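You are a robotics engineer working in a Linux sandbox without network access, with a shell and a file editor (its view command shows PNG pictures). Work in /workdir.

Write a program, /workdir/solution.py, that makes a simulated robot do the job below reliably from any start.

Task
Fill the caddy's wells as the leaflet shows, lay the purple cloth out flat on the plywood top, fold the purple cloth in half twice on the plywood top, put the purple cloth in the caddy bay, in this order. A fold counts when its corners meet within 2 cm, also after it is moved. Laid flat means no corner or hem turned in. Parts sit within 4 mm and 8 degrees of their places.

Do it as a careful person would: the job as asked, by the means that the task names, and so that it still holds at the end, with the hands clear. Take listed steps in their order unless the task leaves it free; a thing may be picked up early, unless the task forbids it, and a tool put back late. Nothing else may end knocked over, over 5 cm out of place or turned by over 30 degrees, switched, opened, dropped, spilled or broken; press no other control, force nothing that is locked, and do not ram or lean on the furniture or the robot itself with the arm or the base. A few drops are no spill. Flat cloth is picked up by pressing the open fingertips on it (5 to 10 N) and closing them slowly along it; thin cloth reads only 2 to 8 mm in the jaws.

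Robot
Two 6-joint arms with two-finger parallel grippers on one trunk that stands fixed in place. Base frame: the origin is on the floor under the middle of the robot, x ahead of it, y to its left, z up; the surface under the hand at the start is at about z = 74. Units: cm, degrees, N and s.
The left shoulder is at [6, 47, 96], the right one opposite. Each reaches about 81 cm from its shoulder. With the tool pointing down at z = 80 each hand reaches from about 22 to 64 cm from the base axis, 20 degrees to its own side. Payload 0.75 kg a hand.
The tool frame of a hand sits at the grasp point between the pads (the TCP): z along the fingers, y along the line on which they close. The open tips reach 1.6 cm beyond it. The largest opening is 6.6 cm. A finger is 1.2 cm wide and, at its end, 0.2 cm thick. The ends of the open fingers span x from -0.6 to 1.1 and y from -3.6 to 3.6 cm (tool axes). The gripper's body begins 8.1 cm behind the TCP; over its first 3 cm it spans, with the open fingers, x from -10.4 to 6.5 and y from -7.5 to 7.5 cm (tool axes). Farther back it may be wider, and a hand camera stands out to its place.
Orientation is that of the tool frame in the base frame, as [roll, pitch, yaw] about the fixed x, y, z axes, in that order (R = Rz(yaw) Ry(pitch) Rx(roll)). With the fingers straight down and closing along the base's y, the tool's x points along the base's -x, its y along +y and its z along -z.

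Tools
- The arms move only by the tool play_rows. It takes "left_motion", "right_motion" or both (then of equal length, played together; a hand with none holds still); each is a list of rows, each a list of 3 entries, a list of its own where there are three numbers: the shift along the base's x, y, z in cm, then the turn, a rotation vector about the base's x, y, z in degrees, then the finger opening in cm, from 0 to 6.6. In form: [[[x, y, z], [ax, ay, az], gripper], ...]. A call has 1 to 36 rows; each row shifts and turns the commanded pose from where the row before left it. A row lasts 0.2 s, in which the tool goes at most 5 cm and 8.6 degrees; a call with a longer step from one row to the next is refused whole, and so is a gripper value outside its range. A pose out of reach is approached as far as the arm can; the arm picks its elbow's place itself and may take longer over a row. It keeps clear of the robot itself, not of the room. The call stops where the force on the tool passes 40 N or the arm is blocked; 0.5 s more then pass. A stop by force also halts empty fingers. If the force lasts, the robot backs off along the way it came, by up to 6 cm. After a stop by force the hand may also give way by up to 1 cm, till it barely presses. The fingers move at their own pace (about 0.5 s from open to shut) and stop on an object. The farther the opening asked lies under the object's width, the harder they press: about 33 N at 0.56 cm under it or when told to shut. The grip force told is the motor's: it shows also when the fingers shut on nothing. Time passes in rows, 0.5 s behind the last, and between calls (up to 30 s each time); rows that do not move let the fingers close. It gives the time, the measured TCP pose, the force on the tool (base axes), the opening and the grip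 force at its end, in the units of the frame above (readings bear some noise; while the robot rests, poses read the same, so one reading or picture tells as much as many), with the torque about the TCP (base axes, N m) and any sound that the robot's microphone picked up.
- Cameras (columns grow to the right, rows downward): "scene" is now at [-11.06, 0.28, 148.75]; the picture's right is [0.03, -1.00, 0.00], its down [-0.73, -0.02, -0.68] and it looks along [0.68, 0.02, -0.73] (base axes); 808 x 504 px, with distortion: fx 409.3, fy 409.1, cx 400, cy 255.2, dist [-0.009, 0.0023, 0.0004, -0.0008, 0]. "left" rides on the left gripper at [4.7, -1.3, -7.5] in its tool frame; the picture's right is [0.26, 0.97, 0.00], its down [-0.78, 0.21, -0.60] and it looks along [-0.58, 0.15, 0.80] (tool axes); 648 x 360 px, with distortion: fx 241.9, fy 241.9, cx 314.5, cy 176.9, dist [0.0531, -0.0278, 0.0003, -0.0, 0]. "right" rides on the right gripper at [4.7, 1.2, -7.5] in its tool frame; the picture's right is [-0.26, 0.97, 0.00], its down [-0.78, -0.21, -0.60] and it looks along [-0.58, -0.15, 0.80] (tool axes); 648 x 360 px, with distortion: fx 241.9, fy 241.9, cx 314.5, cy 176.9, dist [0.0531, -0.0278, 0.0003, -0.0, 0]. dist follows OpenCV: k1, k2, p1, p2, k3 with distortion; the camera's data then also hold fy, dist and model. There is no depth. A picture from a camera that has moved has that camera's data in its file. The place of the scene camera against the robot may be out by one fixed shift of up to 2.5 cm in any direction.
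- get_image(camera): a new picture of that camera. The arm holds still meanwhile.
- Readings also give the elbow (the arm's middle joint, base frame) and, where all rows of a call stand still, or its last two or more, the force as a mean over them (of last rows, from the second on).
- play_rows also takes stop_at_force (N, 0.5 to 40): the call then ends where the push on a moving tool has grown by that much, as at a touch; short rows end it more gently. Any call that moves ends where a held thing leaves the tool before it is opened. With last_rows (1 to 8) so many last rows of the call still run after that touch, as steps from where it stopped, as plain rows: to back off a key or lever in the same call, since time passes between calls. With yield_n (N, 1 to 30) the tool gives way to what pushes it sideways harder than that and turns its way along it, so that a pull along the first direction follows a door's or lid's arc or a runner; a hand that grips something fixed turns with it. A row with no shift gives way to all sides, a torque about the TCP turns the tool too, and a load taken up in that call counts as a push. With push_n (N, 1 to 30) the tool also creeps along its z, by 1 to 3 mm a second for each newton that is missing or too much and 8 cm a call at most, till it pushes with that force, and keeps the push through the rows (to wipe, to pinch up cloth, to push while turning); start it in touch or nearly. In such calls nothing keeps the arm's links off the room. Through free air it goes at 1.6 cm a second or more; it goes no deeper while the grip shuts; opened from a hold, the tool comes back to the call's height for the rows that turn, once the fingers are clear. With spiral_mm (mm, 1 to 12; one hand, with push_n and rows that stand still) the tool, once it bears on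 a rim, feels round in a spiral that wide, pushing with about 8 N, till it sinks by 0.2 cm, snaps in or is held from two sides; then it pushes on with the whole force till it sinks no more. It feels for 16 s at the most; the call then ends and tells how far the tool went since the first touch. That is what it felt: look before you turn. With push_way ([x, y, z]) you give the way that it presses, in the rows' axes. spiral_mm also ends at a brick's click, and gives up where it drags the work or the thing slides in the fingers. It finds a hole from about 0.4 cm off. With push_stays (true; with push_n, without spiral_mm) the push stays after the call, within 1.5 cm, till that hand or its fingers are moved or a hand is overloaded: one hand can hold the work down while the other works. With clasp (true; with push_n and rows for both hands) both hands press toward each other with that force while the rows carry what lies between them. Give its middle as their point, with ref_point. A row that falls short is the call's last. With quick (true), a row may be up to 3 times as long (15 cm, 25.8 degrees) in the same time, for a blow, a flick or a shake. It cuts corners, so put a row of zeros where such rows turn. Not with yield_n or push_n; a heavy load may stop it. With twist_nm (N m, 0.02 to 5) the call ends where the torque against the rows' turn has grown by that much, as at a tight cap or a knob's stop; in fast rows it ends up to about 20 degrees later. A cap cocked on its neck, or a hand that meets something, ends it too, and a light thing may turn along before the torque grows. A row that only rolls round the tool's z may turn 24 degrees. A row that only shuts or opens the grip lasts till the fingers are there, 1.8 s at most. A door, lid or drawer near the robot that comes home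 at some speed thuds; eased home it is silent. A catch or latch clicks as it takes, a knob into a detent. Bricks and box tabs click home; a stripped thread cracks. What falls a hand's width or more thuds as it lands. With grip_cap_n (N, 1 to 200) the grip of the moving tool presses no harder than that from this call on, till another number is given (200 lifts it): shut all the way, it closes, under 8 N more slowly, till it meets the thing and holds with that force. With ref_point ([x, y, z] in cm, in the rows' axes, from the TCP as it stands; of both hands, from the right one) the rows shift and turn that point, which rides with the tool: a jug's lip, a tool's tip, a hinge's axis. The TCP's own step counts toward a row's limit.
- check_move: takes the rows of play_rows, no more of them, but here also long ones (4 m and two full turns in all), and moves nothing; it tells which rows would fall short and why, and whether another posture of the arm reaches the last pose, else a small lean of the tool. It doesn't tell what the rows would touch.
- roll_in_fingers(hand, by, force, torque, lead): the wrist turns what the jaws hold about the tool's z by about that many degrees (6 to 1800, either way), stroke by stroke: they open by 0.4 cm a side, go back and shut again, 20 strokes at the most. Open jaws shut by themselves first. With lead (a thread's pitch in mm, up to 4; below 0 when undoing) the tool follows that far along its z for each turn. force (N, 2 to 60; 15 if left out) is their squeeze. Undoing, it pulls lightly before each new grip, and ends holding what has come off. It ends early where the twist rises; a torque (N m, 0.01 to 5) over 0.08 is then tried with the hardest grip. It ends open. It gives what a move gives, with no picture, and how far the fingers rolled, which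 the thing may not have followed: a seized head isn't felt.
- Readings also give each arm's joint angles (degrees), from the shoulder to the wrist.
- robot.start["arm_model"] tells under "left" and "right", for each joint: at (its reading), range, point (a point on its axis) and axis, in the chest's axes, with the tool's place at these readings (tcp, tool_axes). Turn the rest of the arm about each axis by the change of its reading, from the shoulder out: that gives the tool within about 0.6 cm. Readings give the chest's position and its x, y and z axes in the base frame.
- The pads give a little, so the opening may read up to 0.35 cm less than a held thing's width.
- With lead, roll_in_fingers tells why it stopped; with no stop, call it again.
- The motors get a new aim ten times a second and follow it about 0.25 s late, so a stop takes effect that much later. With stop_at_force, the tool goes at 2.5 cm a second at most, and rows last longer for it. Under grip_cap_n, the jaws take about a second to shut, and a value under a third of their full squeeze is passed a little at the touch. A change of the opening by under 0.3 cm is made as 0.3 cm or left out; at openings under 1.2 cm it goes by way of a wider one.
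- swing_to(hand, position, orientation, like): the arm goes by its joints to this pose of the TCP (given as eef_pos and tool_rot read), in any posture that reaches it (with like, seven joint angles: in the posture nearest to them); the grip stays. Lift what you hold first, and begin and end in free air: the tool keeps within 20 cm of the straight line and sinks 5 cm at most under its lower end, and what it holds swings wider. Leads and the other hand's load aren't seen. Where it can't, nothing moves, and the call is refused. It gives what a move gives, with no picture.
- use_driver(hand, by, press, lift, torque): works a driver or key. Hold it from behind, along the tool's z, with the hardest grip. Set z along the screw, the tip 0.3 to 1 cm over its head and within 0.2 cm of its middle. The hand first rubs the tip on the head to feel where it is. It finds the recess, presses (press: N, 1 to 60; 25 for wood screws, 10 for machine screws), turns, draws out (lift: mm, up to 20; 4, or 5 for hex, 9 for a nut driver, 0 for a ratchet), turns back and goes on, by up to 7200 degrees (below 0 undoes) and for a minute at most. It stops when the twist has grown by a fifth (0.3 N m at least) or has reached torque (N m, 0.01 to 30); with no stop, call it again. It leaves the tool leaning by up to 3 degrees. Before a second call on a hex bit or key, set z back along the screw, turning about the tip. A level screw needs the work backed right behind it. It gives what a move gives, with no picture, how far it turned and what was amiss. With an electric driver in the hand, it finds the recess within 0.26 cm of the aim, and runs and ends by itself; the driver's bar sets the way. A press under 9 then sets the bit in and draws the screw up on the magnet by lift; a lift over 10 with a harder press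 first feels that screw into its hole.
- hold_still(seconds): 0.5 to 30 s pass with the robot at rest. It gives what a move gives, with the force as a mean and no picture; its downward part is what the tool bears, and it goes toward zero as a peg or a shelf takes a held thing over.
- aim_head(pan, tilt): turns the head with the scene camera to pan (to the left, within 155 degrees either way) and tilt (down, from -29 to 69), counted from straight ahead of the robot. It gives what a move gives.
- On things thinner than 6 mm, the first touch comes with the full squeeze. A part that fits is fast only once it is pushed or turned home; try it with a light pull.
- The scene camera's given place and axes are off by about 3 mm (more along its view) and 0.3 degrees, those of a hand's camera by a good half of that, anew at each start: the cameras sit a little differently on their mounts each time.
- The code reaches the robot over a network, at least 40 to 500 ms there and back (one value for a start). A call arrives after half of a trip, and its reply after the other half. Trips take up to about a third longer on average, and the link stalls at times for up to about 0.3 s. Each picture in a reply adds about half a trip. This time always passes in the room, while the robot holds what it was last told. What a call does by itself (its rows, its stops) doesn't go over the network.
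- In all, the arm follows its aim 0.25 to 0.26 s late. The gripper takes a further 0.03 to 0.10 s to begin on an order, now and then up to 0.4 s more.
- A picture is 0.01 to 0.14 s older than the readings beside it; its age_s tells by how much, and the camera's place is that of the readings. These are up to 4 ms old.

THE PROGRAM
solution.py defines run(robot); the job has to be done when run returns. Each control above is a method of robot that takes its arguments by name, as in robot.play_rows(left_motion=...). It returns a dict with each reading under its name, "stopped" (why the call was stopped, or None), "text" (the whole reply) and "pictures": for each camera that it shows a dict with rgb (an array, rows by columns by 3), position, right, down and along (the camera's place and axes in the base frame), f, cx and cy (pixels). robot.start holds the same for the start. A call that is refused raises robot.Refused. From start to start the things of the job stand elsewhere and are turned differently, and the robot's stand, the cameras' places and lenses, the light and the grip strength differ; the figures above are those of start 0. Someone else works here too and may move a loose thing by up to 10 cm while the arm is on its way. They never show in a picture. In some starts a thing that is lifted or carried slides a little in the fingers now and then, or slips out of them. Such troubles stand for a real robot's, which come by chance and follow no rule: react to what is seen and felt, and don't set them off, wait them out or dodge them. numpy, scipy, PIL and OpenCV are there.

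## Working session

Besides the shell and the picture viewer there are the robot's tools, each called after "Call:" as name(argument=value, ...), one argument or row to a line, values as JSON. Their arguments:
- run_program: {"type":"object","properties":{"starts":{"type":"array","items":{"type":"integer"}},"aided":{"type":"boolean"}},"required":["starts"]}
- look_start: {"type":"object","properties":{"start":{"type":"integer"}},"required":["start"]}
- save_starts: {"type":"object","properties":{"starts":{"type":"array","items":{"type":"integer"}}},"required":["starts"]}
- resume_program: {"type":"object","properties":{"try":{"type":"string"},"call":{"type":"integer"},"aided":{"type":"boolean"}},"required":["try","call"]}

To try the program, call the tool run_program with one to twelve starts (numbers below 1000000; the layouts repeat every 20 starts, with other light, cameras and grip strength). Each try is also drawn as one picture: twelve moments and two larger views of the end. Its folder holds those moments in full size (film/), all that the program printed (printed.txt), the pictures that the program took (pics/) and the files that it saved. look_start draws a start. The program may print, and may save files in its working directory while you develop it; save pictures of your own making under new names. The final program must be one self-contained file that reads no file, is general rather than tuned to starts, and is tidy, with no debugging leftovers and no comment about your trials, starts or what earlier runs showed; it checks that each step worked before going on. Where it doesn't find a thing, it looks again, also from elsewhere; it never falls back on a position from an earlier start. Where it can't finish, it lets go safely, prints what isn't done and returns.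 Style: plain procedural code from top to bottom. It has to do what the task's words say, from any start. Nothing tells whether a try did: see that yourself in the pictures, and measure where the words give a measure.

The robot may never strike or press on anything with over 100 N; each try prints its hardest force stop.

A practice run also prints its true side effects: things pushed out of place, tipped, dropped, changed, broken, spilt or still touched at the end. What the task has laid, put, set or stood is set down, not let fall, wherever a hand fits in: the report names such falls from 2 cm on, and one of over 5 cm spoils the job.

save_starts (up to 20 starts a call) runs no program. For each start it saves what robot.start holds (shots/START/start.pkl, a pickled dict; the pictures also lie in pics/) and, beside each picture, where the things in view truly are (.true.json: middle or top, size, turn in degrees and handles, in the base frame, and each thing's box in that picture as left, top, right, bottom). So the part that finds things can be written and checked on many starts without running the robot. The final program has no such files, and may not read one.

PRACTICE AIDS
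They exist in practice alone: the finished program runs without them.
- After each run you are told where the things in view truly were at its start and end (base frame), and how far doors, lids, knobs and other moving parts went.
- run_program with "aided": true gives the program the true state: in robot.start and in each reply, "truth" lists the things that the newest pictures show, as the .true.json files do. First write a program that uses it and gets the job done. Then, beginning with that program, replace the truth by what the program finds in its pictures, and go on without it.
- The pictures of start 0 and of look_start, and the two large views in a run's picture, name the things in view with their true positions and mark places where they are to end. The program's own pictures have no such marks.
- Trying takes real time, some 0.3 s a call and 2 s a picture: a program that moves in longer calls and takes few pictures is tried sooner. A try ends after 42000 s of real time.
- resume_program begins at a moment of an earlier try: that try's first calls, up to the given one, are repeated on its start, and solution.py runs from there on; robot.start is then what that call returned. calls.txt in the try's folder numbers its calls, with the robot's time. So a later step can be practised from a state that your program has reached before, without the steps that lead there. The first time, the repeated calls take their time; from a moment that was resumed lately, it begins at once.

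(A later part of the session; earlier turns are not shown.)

```bash
cd /workdir && ls && wc -l src/*.py exp_*.py
```

```text
__pycache__
cv.py
dev0.py
exp_c1.py
exp_c2.py
exp_c3.py
exp_c4.py
exp_c5.py
exp_cal.py
exp_common.py
exp_common2.py
exp_common3.py
exp_f1.py
exp_f2.py
exp_f3.py
exp_f4.py
exp_fine.py
fake.py
fake2.py
fv.py
jobat.py
lib0.py
mk.sh
mkres.py
mont.py
pics
pv.py
runlib.py
runs
sc.py
shots
sm.py
solution.py
src
start0
t1.py
t10.py
t11.py
t2.py
t3.py
t4.py
t5.py
t6.py
t7.py
t8.py
t9.py
tcal.py
tmp
tv.py
   169 src/base.py
   157 src/caddy.py
    68 src/calib.py
   139 src/camera.py
   114 src/clothsee.py
    44 src/dev.py
   117 src/items.py
   164 src/motion.py
    83 exp_c1.py
   158 exp_c2.py
   260 exp_c3.py
   287 exp_c4.py
   313 exp_c5.py
    46 exp_cal.py
   131 exp_common.py
   123 exp_common2.py
    41 exp_common3.py
    79 exp_f1.py
   160 exp_f2.py
    79 exp_f3.py
   163 exp_f4.py
    34 exp_fine.py
  2929 total
```

```bash
cd /workdir && cat src/base.py src/motion.py
```

```text
import math

import cv2
import numpy as np
from scipy import ndimage
from scipy.optimize import least_squares
from scipy.spatial.transform import Rotation

# ---------------------------------------------------------------- geometry

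TOOL_DOWN = np.diag([-1.0, 1.0, -1.0])
MIRROR = np.diag([1.0, -1.0, 1.0])
UP = np.array([0.0, 0.0, 1.0])


def rot_x(deg):
    c, s = math.cos(math.radians(deg)), math.sin(math.radians(deg))
    return np.array([[1, 0, 0], [0, c, -s], [0, s, c]])


def rot_y(deg):
    c, s = math.cos(math.radians(deg)), math.sin(math.radians(deg))
    return np.array([[c, 0, s], [0, 1, 0], [-s, 0, c]])


def rot_z(deg):
    c, s = math.cos(math.radians(deg)), math.sin(math.radians(deg))
    return np.array([[c, -s, 0], [s, c, 0], [0, 0, 1]])


def rot_vec(deg):
    """Rotation matrix of a rotation vector given in degrees."""
    return cv2.Rodrigues(np.radians(np.asarray(deg, float)))[0]


def vec_rot(matrix):
    """Rotation vector, in degrees, of a rotation matrix."""
    return Rotation.from_matrix(matrix).as_rotvec(degrees=True)


def tool_rot(azimuth, tilt=0.0):
    """Tool orientation: fingers down, leaning by tilt toward azimuth, closing across it."""
    return rot_z(azimuth) @ rot_y(-tilt) @ TOOL_DOWN


def wrap(deg, period=360.0):
    return (deg + period / 2) % period - period / 2


def heading(vector):
    return math.degrees(math.atan2(vector[1], vector[0]))


def direction(deg):
    return np.array([math.cos(math.radians(deg)), math.sin(math.radians(deg))])


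def unit(vector):
    vector = np.asarray(vector, float)
    return vector / max(np.linalg.norm(vector), 1e-9)


def at_height(xy, z):
    return np.array([xy[0], xy[1], z], float)


# -------------------------------------------------------------- kinematics

SHOULDER = {"left": np.array([6.0, 47.0, 96.0]), "right": np.array([6.0, -47.0, 96.0])}
UPPER_ARM, FOREARM, HAND_LENGTH, ELBOW_OFFSET = 30.594, 30.0, 20.0, 11.31
JOINT_LOW = np.array([-100.0, -70.0, 33.0, -115.0, 14.0, -168.0])
JOINT_HIGH = np.array([100.0, 66.0, 165.0, 115.0, 120.0, 168.0])
TOOL_IN_WRIST = np.array([[0.0, 0.0, 1.0], [0.0, 1.0, 0.0], [-1.0, 0.0, 0.0]])


def arm_points(hand, q):
    """Elbow, wrist, TCP and tool orientation for the six joint angles."""
    waist = rot_z(q[0])
    elbow = waist @ rot_y(q[1] + ELBOW_OFFSET)[:, 2] * UPPER_ARM
    forearm = waist @ rot_y(q[1] + q[2] - 90)
    wrist = elbow + forearm[:, 0] * FOREARM
    rot = forearm @ rot_x(q[3]) @ rot_y(q[4]) @ rot_x(q[5]) @ TOOL_IN_WRIST
    points = np.array([elbow, wrist, wrist + rot[:, 2] * HAND_LENGTH])
    if hand == "left":
        points, rot = points @ MIRROR, MIRROR @ rot @ MIRROR
    return points + SHOULDER[hand], rot


def forward(hand, q):
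    points, rot = arm_points(hand, q)
    return points[2], rot


def inverse(hand, pos, rot):
    """Joint angles of the elbow-up, wrist-bent-down posture; out of reach, the arm comes out straight."""
    wrist = pos - rot[:, 2] * HAND_LENGTH - SHOULDER[hand]
    if hand == "left":
        wrist, rot = MIRROR @ wrist, MIRROR @ rot @ MIRROR
    reach = math.sqrt(wrist @ wrist)
    waist = heading(wrist)
    rise = math.degrees(math.asin(wrist[2] / reach))
    reach = min(max(reach, 2.0), UPPER_ARM + FOREARM - 1e-6)
    at_shoulder = math.degrees(math.acos((UPPER_ARM ** 2 + reach ** 2 - FOREARM ** 2) / (2 * UPPER_ARM * reach)))
    at_wrist = math.degrees(math.acos((FOREARM ** 2 + reach ** 2 - UPPER_ARM ** 2) / (2 * FOREARM * reach)))
    shoulder = 90 - rise - at_shoulder - ELBOW_OFFSET
    dip = at_wrist - rise
    m = (rot_z(waist) @ rot_y(dip)).T @ rot @ TOOL_IN_WRIST.T
    return np.array([waist, shoulder, dip + 90 - shoulder,
                     math.degrees(math.atan2(m[1, 0], -m[2, 0])),
                     math.degrees(math.acos(min(1.0, max(-1.0, m[0, 0])))),
                     math.degrees(math.atan2(m[0, 1], m[0, 2]))])


def reading(reply, hand):
    """TCP position and orientation as the motors read them."""
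    rot = Rotation.from_euler("xyz", reply[hand + "_tool_rot"], degrees=True).as_matrix()
    return np.array(reply[hand + "_eef_pos"], float), rot


def joint_margin(q):
    """Degrees left to the nearest bound of the joints' comfortable range."""
    return float(min(np.min(q - JOINT_LOW), np.min(JOINT_HIGH - q)))


# An arm's errors: six joint zeros, shift and lean of its foot, three link lengths, shift and turn of its camera.
ERROR_SPREAD = np.array([0.9, 0.5, 0.5, 2.5, 2.5, 2.5, 1.5, 1.5, 0.5, 0.35, 0.35,
                         0.15, 0.15, 0.12, 0.1, 0.1, 0.1, 0.15, 0.15, 0.15])


def true_pose(hand, errors, q):
    """Where the tool truly is when the motors read the joint angles q."""
    (elbow, wrist, tcp), rot = arm_points(hand, q + errors[:6])
    foot = SHOULDER[hand]
    tcp = tcp + errors[11] * (elbow - foot) / UPPER_ARM + errors[12] * (wrist - elbow) / FOREARM + errors[13] * rot[:, 2]
    lean = rot_x(errors[9]) @ rot_y(errors[10])
    return foot + lean @ (tcp - foot) + errors[6:9], lean @ rot


def joints_for(hand, errors, pos, rot):
    """The joint readings at which the tool truly has this pose."""
    lean = rot_x(errors[9]) @ rot_y(errors[10])
    rot = lean.T @ rot
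    pos = SHOULDER[hand] + lean.T @ (pos - errors[6:9] - SHOULDER[hand]) - errors[13] * rot[:, 2]
    (elbow, wrist, _), _ = arm_points(hand, inverse(hand, pos, rot))
    pos = pos - errors[11] * (elbow - SHOULDER[hand]) / UPPER_ARM - errors[12] * (wrist - elbow) / FOREARM
    return inverse(hand, pos, rot) - errors[:6]


def true_camera(hand, errors, q, mount):
    """True place and axes of the hand's camera."""
    pos, rot = true_pose(hand, errors, q)
    return pos + rot @ (mount[0] + errors[14:17]), mount[1] @ (rot @ rot_vec(errors[17:20])).T


def fit_errors(hand, errors, mount, sightings):
    """The arm's errors that best explain where its camera was found to be."""
    def misses(values):
        parts = [values / ERROR_SPREAD]
        for q, pos, axes, weight in sightings:
            cam_pos, cam_axes = true_camera(hand, values, q, mount)
            turn = np.degrees(cv2.Rodrigues(cam_axes.T @ axes)[0].ravel())
            parts.append(weight @ np.r_[cam_pos - pos, turn])
        return np.concatenate(parts)

    for _ in range(3):
        now = misses(errors)
        slopes = np.stack([(misses(errors + 1e-4 * e) - now) / 1e-4 for e in np.eye(len(errors))], 1)
        errors = errors - np.linalg.lstsq(slopes, now, rcond=None)[0]
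    return errors, np.linalg.norm(misses(errors)[len(errors):].reshape(-1, 6), axis=1)


# ------------------------------------------------------------------ moving

HANDS = ("left", "right")
PARK = {"left": np.array([28.0, 58.0, 106.0]), "right": np.array([28.0, -62.0, 106.0])}
FULL_OPEN, LONGEST_REACH = 6.6, 59.6
TIP = np.array([0.65, 0.0, 1.55])


def take_readings(job, reply):
    for hand in HANDS:
        pos, rot = reading(reply, hand)
        job[hand].update(read=(pos, rot), q=inverse(hand, pos, rot), opening=reply[hand + "_opening"],
                         force=np.array(reply[hand + "_contact_force"], float))
    job["time"] = reply["t"]


def new_job(robot):
    job = {"robot": robot, "table": 74.0}
    for hand in HANDS:
        pos, rot = reading(robot.start, hand)
        cam = camera_of(robot.start["pictures"][hand])
        job[hand] = {"aim": (pos, rot), "grip": FULL_OPEN, "errors": np.zeros(len(ERROR_SPREAD)), "sightings": [],
                     "mount": (rot.T @ (cam["pos"] - pos), cam["axes"] @ rot)}
    take_readings(job, robot.start)
    return job


def tool_pose(job, hand):
    return true_pose(hand, job[hand]["errors"], job[hand]["q"])


def aimed_pose(job, hand):
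    return true_pose(hand, job[hand]["errors"], inverse(hand, *job[hand]["aim"]))


def joints_at(job, hand, pos, rot):
    return joints_for(hand, job[hand]["errors"], np.asarray(pos, float), rot)


def play_together(job, motions, **options):
    """Play rows on one or both hands and keep track of the commanded poses. Gives why it stopped early, or None."""
    for first in range(0, len(next(iter(motions.values()))), 36):
        chunks = {hand: rows[first:first + 36] for hand, rows in motions.items()}
        reply = job["robot"].play_rows(**options, **{
            hand + "_motion": [[[float(v) for v in shift], [float(v) for v in turn], float(grip)]
                               for shift, turn, grip in rows] for hand, rows in chunks.items()})
        take_readings(job, reply)
        job["text"] = reply["text"]
        stopped = reply["stopped"] or ("out of reach" if "out of reach" in reply["text"] else None)
        for hand, rows in chunks.items():
            arm = job[hand]
            pos, rot = arm["aim"]
            for shift, turn, _ in rows:
                pos, rot = pos + shift, rot_vec(turn) @ rot
            astray = np.linalg.norm(pos - arm["read"][0]) > 6.0
            arm.update(aim=arm["read"] if stopped or astray or "push_n" in options else (pos, rot), grip=rows[-1][2])
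            if astray and not stopped and "push_n" not in options: note("ASTRAY", hand, pos, arm["read"][0])  # DEV
        if stopped:
            note("STOPPED", list(motions), stopped, [(tool_pose(job, h)[0].round(1), job[h]["force"]) for h in motions])
            return stopped
    return None


def play(job, hand, rows, **options):
    return play_together(job, {hand: rows}, **options)


def still_rows(grip, count):
    return [(np.zeros(3), np.zeros(3), grip)] * count


def leg_poses(hand, start_q, goal_q, count):
    """Poses along a straight line of the TCP, the tool turning as the joints would, kept within the arm's reach."""
    start, goal = forward(hand, start_q)[0], forward(hand, goal_q)[0]
    poses = []
    for share in np.arange(1, count + 1) / count:
        rot = forward(hand, start_q + (goal_q - start_q) * share)[1]
        pos = start + (goal - start) * share
        wrist = pos - rot[:, 2] * HAND_LENGTH - SHOULDER[hand]
        poses.append((pos - unit(wrist) * max(0.0, np.linalg.norm(wrist) - LONGEST_REACH), rot))
    return poses


def leg_rows(hand, aim, goal_q, count, grip):
    poses = [aim] + leg_poses(hand, inverse(hand, *aim), goal_q, count)
    return [(b[0] - a[0], vec_rot(b[1] @ a[1].T), grip) for a, b in zip(poses, poses[1:])], poses[-1]


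def move_together(job, paths, grips=None, step=4.0, turn=7.5, rest=0, **options):
    """Take one or both tools through lists of true poses, leg by leg, with at most step cm and turn degrees a row."""
    grips = {hand: job[hand]["grip"] for hand in paths} | (grips or {})
    aims = {hand: job[hand]["aim"] for hand in paths}
    motions = {hand: [] for hand in paths}
    for goals in zip(*paths.values()):
        joints = {hand: joints_at(job, hand, *goal) for hand, goal in zip(paths, goals)}
        count = 1
        while True:
            legs = {hand: leg_rows(hand, aims[hand], joints[hand], count, grips[hand]) for hand in paths}
            excess = max(max(np.linalg.norm(shift) / step, np.linalg.norm(swing) / turn)
                         for rows, _ in legs.values() for shift, swing, _ in rows)
            if excess <= 1.0 or count > 200:
                break
            count = max(count + 1, int(count * excess))
        for hand, (rows, aim) in legs.items():
            motions[hand] += rows
            aims[hand] = aim
    return play_together(job, {hand: rows + still_rows(grips[hand], rest) for hand, rows in motions.items()}, **options)


def move(job, hand, poses, grip=None, **options):
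    return move_together(job, {hand: poses}, None if grip is None else {hand: grip}, **options)


def set_grip(job, hand, grip, rows=2, **options):
    return play(job, hand, still_rows(grip, rows), **options)


def leaning(job, hand, pos, azimuth):
    """A pose at pos whose fingers point down, or lean outward as little as the arm's reach allows."""
    outward = at_height(unit(pos[:2] - SHOULDER[hand][:2]), 0)
    best = (-np.inf, None)
    for lean in list(range(0, 80, 4)) + [-8, -16]:
        rot = rot_vec(np.cross(outward, UP) * lean) @ tool_rot(azimuth)
        margin = joint_margin(joints_at(job, hand, pos, rot))
        if margin > 1:
            return pos, rot
        best = max(best, (margin, lean, rot), key=lambda choice: choice[0])
    return pos, best[2]


def park(job, hand):
    pos, rot = aimed_pose(job, hand)
    rise = [(at_height(pos, 92.0), rot)] if pos[2] < 91 else []
    move(job, hand, rise + [(PARK[hand], tool_rot(0))], step=4.8, turn=8.0)


def hand_look(job, hand):
    """A new picture from the hand's camera, placed by what is known of the arm's errors."""
    arm = job[hand]
    cam = camera_of(job["robot"].get_image(camera=hand)["pictures"][hand])
    rot = cam["axes"].T @ arm["mount"][1]
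    pos = cam["pos"] - rot @ arm["mount"][0]
    arm.update(read=(pos, rot), q=inverse(hand, pos, rot))
    cam.update(hidden=finger_mask(cam, pos, rot, arm["opening"]), q=arm["q"], hand=hand)
    return placed_camera(job, cam)


def placed_camera(job, cam):
    arm = job[cam["hand"]]
    pos, axes = true_camera(cam["hand"], arm["errors"], cam["q"], arm["mount"])
    return dict(cam, pos=pos, axes=axes)


def scene_look(job):
    cam = camera_of(job["robot"].get_image(camera="scene")["pictures"]["scene"])
    return moved(cam, job.get("scene_error", np.zeros(6)))


def viewing_pose(job, hand, target, distance, rot):
    """The tool pose at which the hand's camera sees target clear of the fingers."""
    eye = job[hand]["mount"][0]
    return np.asarray(target, float) - rot @ (unit([-0.3, -0.08 * eye[1], 0.95]) * distance + eye), rot
```

```bash
cd /workdir && cat src/camera.py src/calib.py src/clothsee.py src/dev.py mk.sh jobat.py
```

```text
# ----------------------------------------------------------------- cameras

def camera_of(picture):
    """The picture with its camera's place and axes as arrays."""
    axes = np.array([picture["right"], picture["down"], picture["along"]], float)
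    u, _, vt = np.linalg.svd(axes)
    return {"rgb": picture["rgb"], "pos": np.array(picture["position"], float), "axes": u @ vt,
            "f": np.array([picture["f"], picture.get("fy", picture["f"])], float),
            "centre": np.array([picture["cx"], picture["cy"]], float),
            "dist": np.array(picture.get("dist", np.zeros(5)), float)}


def distort(cam, x, y):
    k1, k2, p1, p2, k3 = cam["dist"]
    r2 = np.minimum(x * x + y * y, 2.6)
    gain = 1 + r2 * (k1 + r2 * (k2 + r2 * k3))
    return (x * gain + 2 * p1 * x * y + p2 * (r2 + 2 * x * x),
            y * gain + p1 * (r2 + 2 * y * y) + 2 * p2 * x * y)


def project(cam, points):
    local = (np.asarray(points, float) - cam["pos"]) @ cam["axes"].T
    depth = np.maximum(local[..., 2], 0.3)
    return np.stack(distort(cam, local[..., 0] / depth, local[..., 1] / depth), -1) * cam["f"] + cam["centre"]


def rays(cam, pixels):
    seen = (np.asarray(pixels, float) - cam["centre"]) / cam["f"]
    x, y = seen[..., 0], seen[..., 1]
    for _ in range(8):
        dx, dy = distort(cam, x, y)
        x, y = x + seen[..., 0] - dx, y + seen[..., 1] - dy
    return np.stack([x, y, np.ones_like(x)], -1) @ cam["axes"]


def on_plane(cam, pixels, z):
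    """Where the pixels' rays meet the level plane at height z."""
    way = rays(cam, pixels)
    return cam["pos"] + way * ((z - cam["pos"][2]) / np.minimum(way[..., 2], -1e-3))[..., None]


def sample(image, pixels):
    pixels = np.asarray(pixels, np.float32)
    flat = pixels.reshape(-1, 2)
    padded = np.zeros((-(-len(flat) // 1024) * 1024, 2), np.float32)
    padded[:len(flat)] = flat
    values = cv2.remap(image, padded.reshape(-1, 1024, 2), None, cv2.INTER_LINEAR, borderMode=cv2.BORDER_REPLICATE)
    return values.reshape((-1,) + image.shape[2:])[:len(flat)].reshape(pixels.shape[:-1] + image.shape[2:])


def in_picture(cam, pixels, margin=2):
    rows, cols = cam["rgb"].shape[:2]
    u, v = pixels[..., 0], pixels[..., 1]
    return (u >= margin) & (u <= cols - 1 - margin) & (v >= margin) & (v <= rows - 1 - margin)


def moved(cam, change):
    """The camera shifted (cm) and turned about its own place (degrees)."""
    return dict(cam, pos=cam["pos"] + change[:3], axes=cam["axes"] @ rot_vec(change[3:]).T)


FINGER_SHAPES = ([(0.0, -0.2, 1.75), (1.3, -0.2, 1.75), (0.0, 0.3, 1.75), (1.3, 0.3, 1.75), (2.5, 0.2, -4.0),
                  (2.5, 2.2, -4.0), (-0.5, -0.1, -4.0), (-0.5, 2.2, -4.0)],
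                 [(2.5, 0.2, -3.9), (2.5, 2.6, -3.9), (-0.5, -0.1, -3.9), (-0.5, 2.6, -3.9), (3.1, 0.2, -4.9),
                  (3.1, 2.8, -4.9), (2.9, 0.2, -6.3), (2.9, 2.8, -6.3), (-1.5, -0.1, -7.5), (-1.5, 2.8, -7.5)])


def blot(mask, cam, corners, grow=0):
    """Mark in mask what the convex body with these corners covers."""
    corners = np.asarray(corners, float)
    depth = (corners - cam["pos"]) @ cam["axes"][2]
    if depth.max() < 0.3:
        return
    hull = cv2.convexHull(np.clip(project(cam, corners), -3000, 3000).round().astype(np.int32))
    cv2.fillConvexPoly(mask, hull, 1)
    if grow:
        cv2.polylines(mask, [hull], True, 1, 2 * grow)


def finger_mask(cam, pos, rot, opening):
    mask = np.zeros(cam["rgb"].shape[:2], np.uint8)
    for side in (-1, 1):
        for shape in FINGER_SHAPES:
            corners = (np.array(shape) + [0, opening / 2, 0]) * [1, side, 1]
            blot(mask, cam, pos + corners @ rot.T, 3)
    return mask


def visible(cam, pixels):
    """Which pixels lie in the picture and are not hidden."""
    seen = in_picture(cam, pixels, 3)
    if "hidden" in cam:
        u, v = np.where(seen[..., None], pixels, 0).round().astype(int).T
        seen &= cam["hidden"][v, u].T == 0
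    return seen


def edge_pixels(cam, edges):
    """Pixels of model edge points, and their normals in the picture."""
    pixels = project(cam, edges[:, :3])
    along = project(cam, edges[:, :3] + 0.02 * edges[:, 3:6]) - pixels
    normal = np.stack([along[:, 1], -along[:, 0]], 1) / np.maximum(np.linalg.norm(along, axis=1), 1e-9)[:, None]
    outward = project(cam, edges[:, :3] + 0.02 * edges[:, 6:9]) - pixels
    return pixels, normal * np.sign(np.sum(normal * outward, 1))[:, None]


def profiles(image, pixels, normals, reach):
    """The image's values across each edge point, in half-pixel steps, averaged a little along the edge."""
    steps = np.arange(-reach - 1, reach + 1.01, 0.5)
    line = pixels[:, None] + normals[:, None] * steps[:, None]
    side = normals[:, None, ::-1] * [1, -1]
    return steps[2:-2], sum(sample(image, line + k * side) for k in (-1, 0, 1)) / 3


def best_peak(steps, strength):
    """Place and height of the strongest inner peak of each row, nearer peaks preferred."""
    inner = strength[:, 1:-1]
    peaks = np.where((inner >= strength[:, :-2]) & (inner >= strength[:, 2:]), inner, 0)
    best = np.argmax(peaks * (1 - 0.5 * (steps[1:-1] / steps[-1]) ** 2), 1)
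    rows = np.arange(len(best))
    before, top, after = strength[rows, best], strength[rows, best + 1], strength[rows, best + 2]
    fine = np.clip(0.5 * (after - before) / np.maximum(2 * top - before - after, 1e-6), -0.5, 0.5)
    return steps[best + 1] + 0.5 * fine, peaks[rows, best]


def solve_edges(pixels_of, values, goal, normals, weights, information, middle, scale):
    """Robust Gauss-Newton: bring the model's pixels onto the found edges, under a Gaussian prior."""
    for _ in range(3):
        now = pixels_of(values)
        miss = np.sum((goal - now) * normals, 1)
        slopes = np.stack([np.sum((pixels_of(values + 1e-3 * e) - now) * normals, 1) / 1e-3
                           for e in np.eye(len(values))], 1)
        trust = weights / (1 + (miss / scale) ** 2) ** 2
        gained = slopes.T @ (slopes * trust[:, None])
        values = values + np.linalg.solve(gained + information,
                                          slopes.T @ (trust * miss) + information @ (middle - values))
    return values, gained, miss


# ------------------------------------------ fitting the arms to the caddy

# Views of the caddy for an arm: turn from the line shoulder-caddy, tilt of the tool, distance of the camera.
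CALIBRATION_VIEWS = [(0, 12, 29), (-65, 8, 26), (-35, 32, 23), (0, 40, 31), (35, 32, 23), (65, 8, 26)]


def find_caddy(job):
    """Find the caddy in the scene picture, trying other head poses if need be."""
    for pan, tilt in ((0, 49), (-12, 45), (12, 54), (0, 40)):
        take_readings(job, job["robot"].aim_head(pan=pan, tilt=tilt))
        job["scene_error"] = np.zeros(6)
        cam = scene_look(job)
        fitted, caddy, _, count, share = fit_caddy(cam, search_caddy(cam, job["table"]),
                                                   [0.01, 0.01, 1.5, 0.3, 0.3, 0.01, 3, 3, 5], (4, 3, 2, 2))
        note("caddy", caddy["pos"], caddy["yaw"], count, share)
        if count > 120 and share > 0.6:
            job["caddy"] = caddy
            job["scene_error"] = np.r_[fitted["pos"] - cam["pos"], vec_rot(fitted["axes"].T @ cam["axes"])]
            return fitted
    return None


def add_sighting(job, cam, settled):
    """Fit the hand's camera to the caddy it sees, and the arm's errors to all such fits."""
    arm = job[cam["hand"]]
    spread = [0.6] * 3 + [1.5] * 3 if settled else [1.8] * 3 + [4.0] * 3
    start = coarse_turn(cam, job["caddy"], 3.0 if settled else 10.5)
    fitted, _, information, count, share = fit_caddy(cam, job["caddy"], spread + [1e-3] * 3, start=start)
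    if count < 150 or share < 0.65:
        note("no sighting", count, share)
        return False
    doubt = 0.3 * np.linalg.inv(information + 1e-3 * np.eye(6)) + np.diag([0.02] * 3 + [0.05] * 3) ** 2
    sightings = arm["sightings"] + [(cam["q"], fitted["pos"], fitted["axes"], np.linalg.cholesky(np.linalg.inv(doubt)).T)]
    errors, misses = fit_errors(cam["hand"], arm["errors"], arm["mount"], sightings)
    note("sighting", count, share, "shift", fitted["pos"] - cam["pos"], "misses", misses.round(1))
    if misses.max() > 7:
        return False
    arm.update(errors=errors, sightings=sightings)
    return True


def calibration_pose(job, hand, swing, tilt, distance, height):
    """The reachable pose above height that is nearest to the wanted view of the caddy."""
    target = caddy_point(job["caddy"], 6, 0, CADDY_HEIGHT)
    toward = heading(target - SHOULDER[hand])
    best = (np.inf, None)
    for share in (1.0, 0.8, 0.6, 0.4):
        for more_tilt in (0, 7, 14, 21, 28):
            for farther in (0, 3, 6, 10, 15):
                pos, rot = viewing_pose(job, hand, target, distance + farther,
                                        tool_rot(toward + swing * share, tilt + more_tilt))
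                cost = 30 * (1 - share) + 0.5 * more_tilt + farther
                if (cost < best[0] and pos[2] > height and 23 < pos[0] < target[0] + 7
                        and joint_margin(joints_at(job, hand, pos, rot)) > 3):
                    best = (cost, (pos, rot))
    return best[1]


def calibrate(job, hand, height):
    """Look at the caddy from several sides to learn where the hand truly is."""
    for view in CALIBRATION_VIEWS:
        pose = calibration_pose(job, hand, *view, height)
        if pose is not None:
            move(job, hand, [pose], grip=FULL_OPEN, step=4.8, turn=8.0, rest=2)
            add_sighting(job, hand_look(job, hand), len(job[hand]["sightings"]) >= 3)
    return len(job[hand]["sightings"]) >= 3


# -------------------------------------------------------- seeing the cloth

CLOTH_SIDE = 30.0


def tints(cam, neutral):
    """Red and blue against green, as logarithms, with the camera's colour cast taken out."""
    rgb = cv2.GaussianBlur(cam["rgb"].astype(np.float32), (0, 0), 0.7) + 4
    return np.log(rgb[..., [0, 2]] / rgb[..., 1:2]) - neutral


def neutral_of(cam):
    """The camera's colour cast, read from the grey things in the picture."""
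    values = tints(cam, 0)[::3, ::3].reshape(-1, 2)
    neutral = np.zeros(2)
    for width in (0.2, 0.12, 0.08):
        near = values[np.linalg.norm(values - neutral, axis=1) < width]
        if len(near) > 100:
            neutral = np.median(near, 0)
    return neutral.astype(np.float32)


def purple_mask(cam):
    """The pixels of the largest purple thing in the picture."""
    red, blue = np.moveaxis(tints(cam, neutral_of(cam)), 2, 0)
    loose = cv2.morphologyEx(((blue > 0.08) & (red > 0.03)).astype(np.uint8), cv2.MORPH_OPEN, np.ones((2, 2), np.uint8))
    loose = np.roll(loose, (-1, -1), (0, 1)) | loose
    loose &= ((blue > 0.08) & (red > 0.03))
    count, labels = cv2.connectedComponents(cv2.morphologyEx(loose, cv2.MORPH_CLOSE, np.ones((3, 3), np.uint8)))
    sure = np.bincount(labels[(blue > 0.3) & (red > 0.14) & (red < blue + 0.15)], minlength=count)
    sure[0] = 0
    return ndimage.binary_fill_holes((sure > max(40, 0.15 * sure.max()))[labels]).astype(np.uint8)


def outline_of(cam, z):
    """The cloth's outline on the level plane z: points 0.25 cm apart, anticlockwise; None if it isn't in view."""
    smooth = cv2.GaussianBlur(cv2.resize(purple_mask(cam) * 255, None, fx=3, fy=3, interpolation=cv2.INTER_LINEAR), (0, 0), 1.2)
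    contours, _ = cv2.findContours((smooth > 110).astype(np.uint8), cv2.RETR_EXTERNAL, cv2.CHAIN_APPROX_NONE)
    if not contours:
        return None
    points = on_plane(cam, (max(contours, key=cv2.contourArea)[:, 0] - 1) / 3, z)[:, :2]
    if cv2.contourArea(points.astype(np.float32), True) < 0:
        points = points[::-1]
    points = ndimage.gaussian_filter1d(points, 1.5, axis=0, mode="wrap")
    along = np.r_[0, np.cumsum(np.linalg.norm(np.roll(points, -1, 0) - points, axis=1))]
    steps = np.arange(0, along[-1], 0.25)
    return np.stack([np.interp(steps, along[:-1], points[:, k], period=along[-1]) for k in (0, 1)], 1)


def area_of(outline):
    return cv2.contourArea(outline.astype(np.float32))


def middle_of(outline):
    moments = cv2.moments(outline.astype(np.float32))
    return np.array([moments["m10"], moments["m01"]]) / max(moments["m00"], 1e-6)


def tips_of(outline, arm=3.5, bluntest=142):
    """The outline's outward corners: place, opening angle and the direction into the cloth."""
    span = int(arm / 0.25)
    ahead, behind = np.roll(outline, -span, 0) - outline, np.roll(outline, span, 0) - outline
    angle = np.degrees(np.arctan2(ahead[:, 0] * behind[:, 1] - ahead[:, 1] * behind[:, 0], np.sum(ahead * behind, 1))) % 360
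    found = np.flatnonzero((angle == ndimage.minimum_filter1d(angle, span + 1, mode="wrap")) & (angle < bluntest))
    return [{"xy": outline[k], "angle": float(angle[k]), "inward": heading(ahead[k]) + angle[k] / 2, "index": int(k)}
            for k in found]


def turned(points, deg):
    return np.asarray(points, float) @ rot_z(deg)[:2, :2].T


def box_corners(middle, yaw, size):
    return middle + turned(np.array([[1, 1], [-1, 1], [-1, -1], [1, -1]]) * np.asarray(size) / 2, yaw)


def fit_square(outline):
    """Where the cloth would lie with its flaps opened: middle, yaw, and the length of outline that runs on its hems."""
    tangent = np.roll(outline, -4, 0) - np.roll(outline, 4, 0)
    tangent /= np.maximum(np.linalg.norm(tangent, axis=1, keepdims=True), 1e-6)
    half = CLOTH_SIDE / 2
    best = (-np.inf,)
    for yaw in np.arange(-45, 45, 1.0):
        points, along = turned(outline, -yaw), np.abs(turned(tangent, -yaw))
        score, middle = 0.0, []
        for axis in (0, 1):
            low, high = points[:, axis].min(), points[:, axis].max()
            shifts = np.r_[low + half + np.arange(0, 1.6, 0.25), high - half - np.arange(0, 1.6, 0.25), (low + high) / 2]
            beyond = np.abs(points[:, axis] - shifts[:, None]) - half
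            merit = 0.25 * np.sum(np.exp(-(beyond / 0.7) ** 2) * (along[:, axis] < 0.3) - np.clip(beyond - 0.8, 0, 3), 1)
            score += merit.max()
            middle.append(shifts[np.argmax(merit)])
        best = max(best, (score, yaw, *middle))
    return turned(best[2:], best[1]), best[1], best[0]


def gaps_of(outline, middle, yaw):
    """The parts of the square that the cloth doesn't cover, deepest first: depth, the deepest point and the fold's middle."""
    cell = 0.2
    count = int(CLOTH_SIDE / cell)
    covered = np.zeros((count, count), np.uint8)
    cv2.fillPoly(covered, [(turned(outline - middle, -yaw)[:, ::-1] / cell + count / 2 - 0.5).round().astype(np.int32)], 1)
    depth = cv2.distanceTransform(1 - covered, cv2.DIST_L2, 5) * cell
    labels, found = ndimage.label(depth > 0.9)
    gaps = []
    for label in range(1, found + 1):
        cells = np.argwhere(labels == label)
        depths = depth[labels == label]
        points = middle + turned((cells + 0.5 - count / 2) * cell, yaw)
        gaps.append({"depth": float(depths.max()), "far": points[np.argmax(depths)], "area": len(cells) * cell ** 2,
                     "middle": np.average(points, 0, depths)})
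    return sorted(gaps, key=lambda gap: -gap["depth"])


# DEV-ONLY
import pickle as _pickle, time as _time
_REC = []
_T0 = _time.time()
_LOG = [None]


def note(*a):
    if _LOG[0] is None:
        _LOG[0] = open('log.txt', 'a')
    t = _REC[-1]['t'] if _REC else 0
    print('[%d %.0f %.0f]' % (len([r for r in _REC if r['name'] != 'start']), t, _time.time() - _T0),
          *[np.round(x, 2).tolist() if isinstance(x, (np.ndarray, float, np.floating)) else x for x in a], file=_LOG[0], flush=True)


class _Spy:
    def __init__(self, robot):
        self._r = robot
        self.start = robot.start
        self.Refused = robot.Refused
        self.truth = {}
        self._f = open('rec.pkl', 'wb')
        self._keep('start', {}, robot.start)

    def _keep(self, name, k, r):
        d = {a: b for a, b in r.items() if a != 'pictures'}
        d['pictures'] = {c: {a: b for a, b in p.items() if a != 'rgb'} for c, p in (r.get('pictures') or {}).items()}
        rec = dict(name=name, args=k, reply=d, t=r.get('t', _REC[-1]['t'] if _REC else 0), real=_time.time() - _T0)
        for t in r.get('truth') or []:
            self.truth[t['name']] = t
        _REC.append(rec)
        _pickle.dump(rec, self._f)
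        self._f.flush()

    def __getattr__(self, name):
        fn = getattr(self._r, name)

        def call(**k):
            r = fn(**k)
            self._keep(name, k, r)
            return r
        return call
#!/bin/sh
# mk.sh exp.py : dev build
cd /workdir
cat $(for m in $(cat src/ORDER); do echo src/$m.py; done) src/dev.py "$@" > solution.py && python3 -m py_compile solution.py && wc -l solution.py
# jobat.py run:recindex ... -> tmp/res.py with the job as it was after that record; prints the call number to resume from
import sys,os,pickle,base64,numpy as np,traceback
from runlib import *
class Stop(BaseException): pass
def job_at(d,n):
    R=recs('/workdir/runs/'+d,False);G={}
    exec(compile(open('/workdir/runs/%s/solution.py'%d).read(),'s.py','exec'),G)
    def give(r):
        for p in r['reply']['pictures'].values():
            if 'file' in p: getrgb(p)
        return r['reply']
    class Rb:
        class Refused(Exception): pass
        k=0
        def __getattr__(s,name):
            def call(**a):
                s.k+=1
                if s.k>n: raise Stop()
                assert R[s.k]['name']==name,(s.k,name,R[s.k]['name'])
                return give(R[s.k])
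            return call
    rb=Rb();rb.start=give(R[0]);here=os.getcwd();os.chdir('/tmp')
    if os.path.exists('log.txt'): os.remove('log.txt')
    found={}
    def tracer(frame,event,arg):
        if event=='return' and frame.f_code.co_name in('new_job','resumed'): found['job']=arg
    sys.setprofile(tracer)
    try: G['run'](rb)
    except Stop: pass
    finally: sys.setprofile(None);os.chdir(here)
    job=found['job'];truth=job.pop('robot').truth
    calls=len(open('/workdir/runs/%s/calls.txt'%d).read().strip().split('\n'))
    return job,truth,calls-(len(R)-1)+n
if __name__=='__main__':
    out={}
    for a in sys.argv[1:]:
        d,n=a.split(':');job,truth,call=job_at(d,int(n))
        out[tuple(truth['caddy bay']['top'][:2])]=job;print(d,'resume at call',call,truth['purple cloth'])
    open('tmp/res.py','w').write('''
import base64 as _b64
_JOBS = %r


def resumed(robot):
    jobs = _pickle.loads(_b64.b64decode(_JOBS))
    bay = np.array(robot.truth['caddy bay']['top'][:2])
    job = jobs[min(jobs, key=lambda k: np.linalg.norm(bay - k))]
    job['robot'] = robot
    return job
'''%base64.b64encode(pickle.dumps(out)).decode())
```

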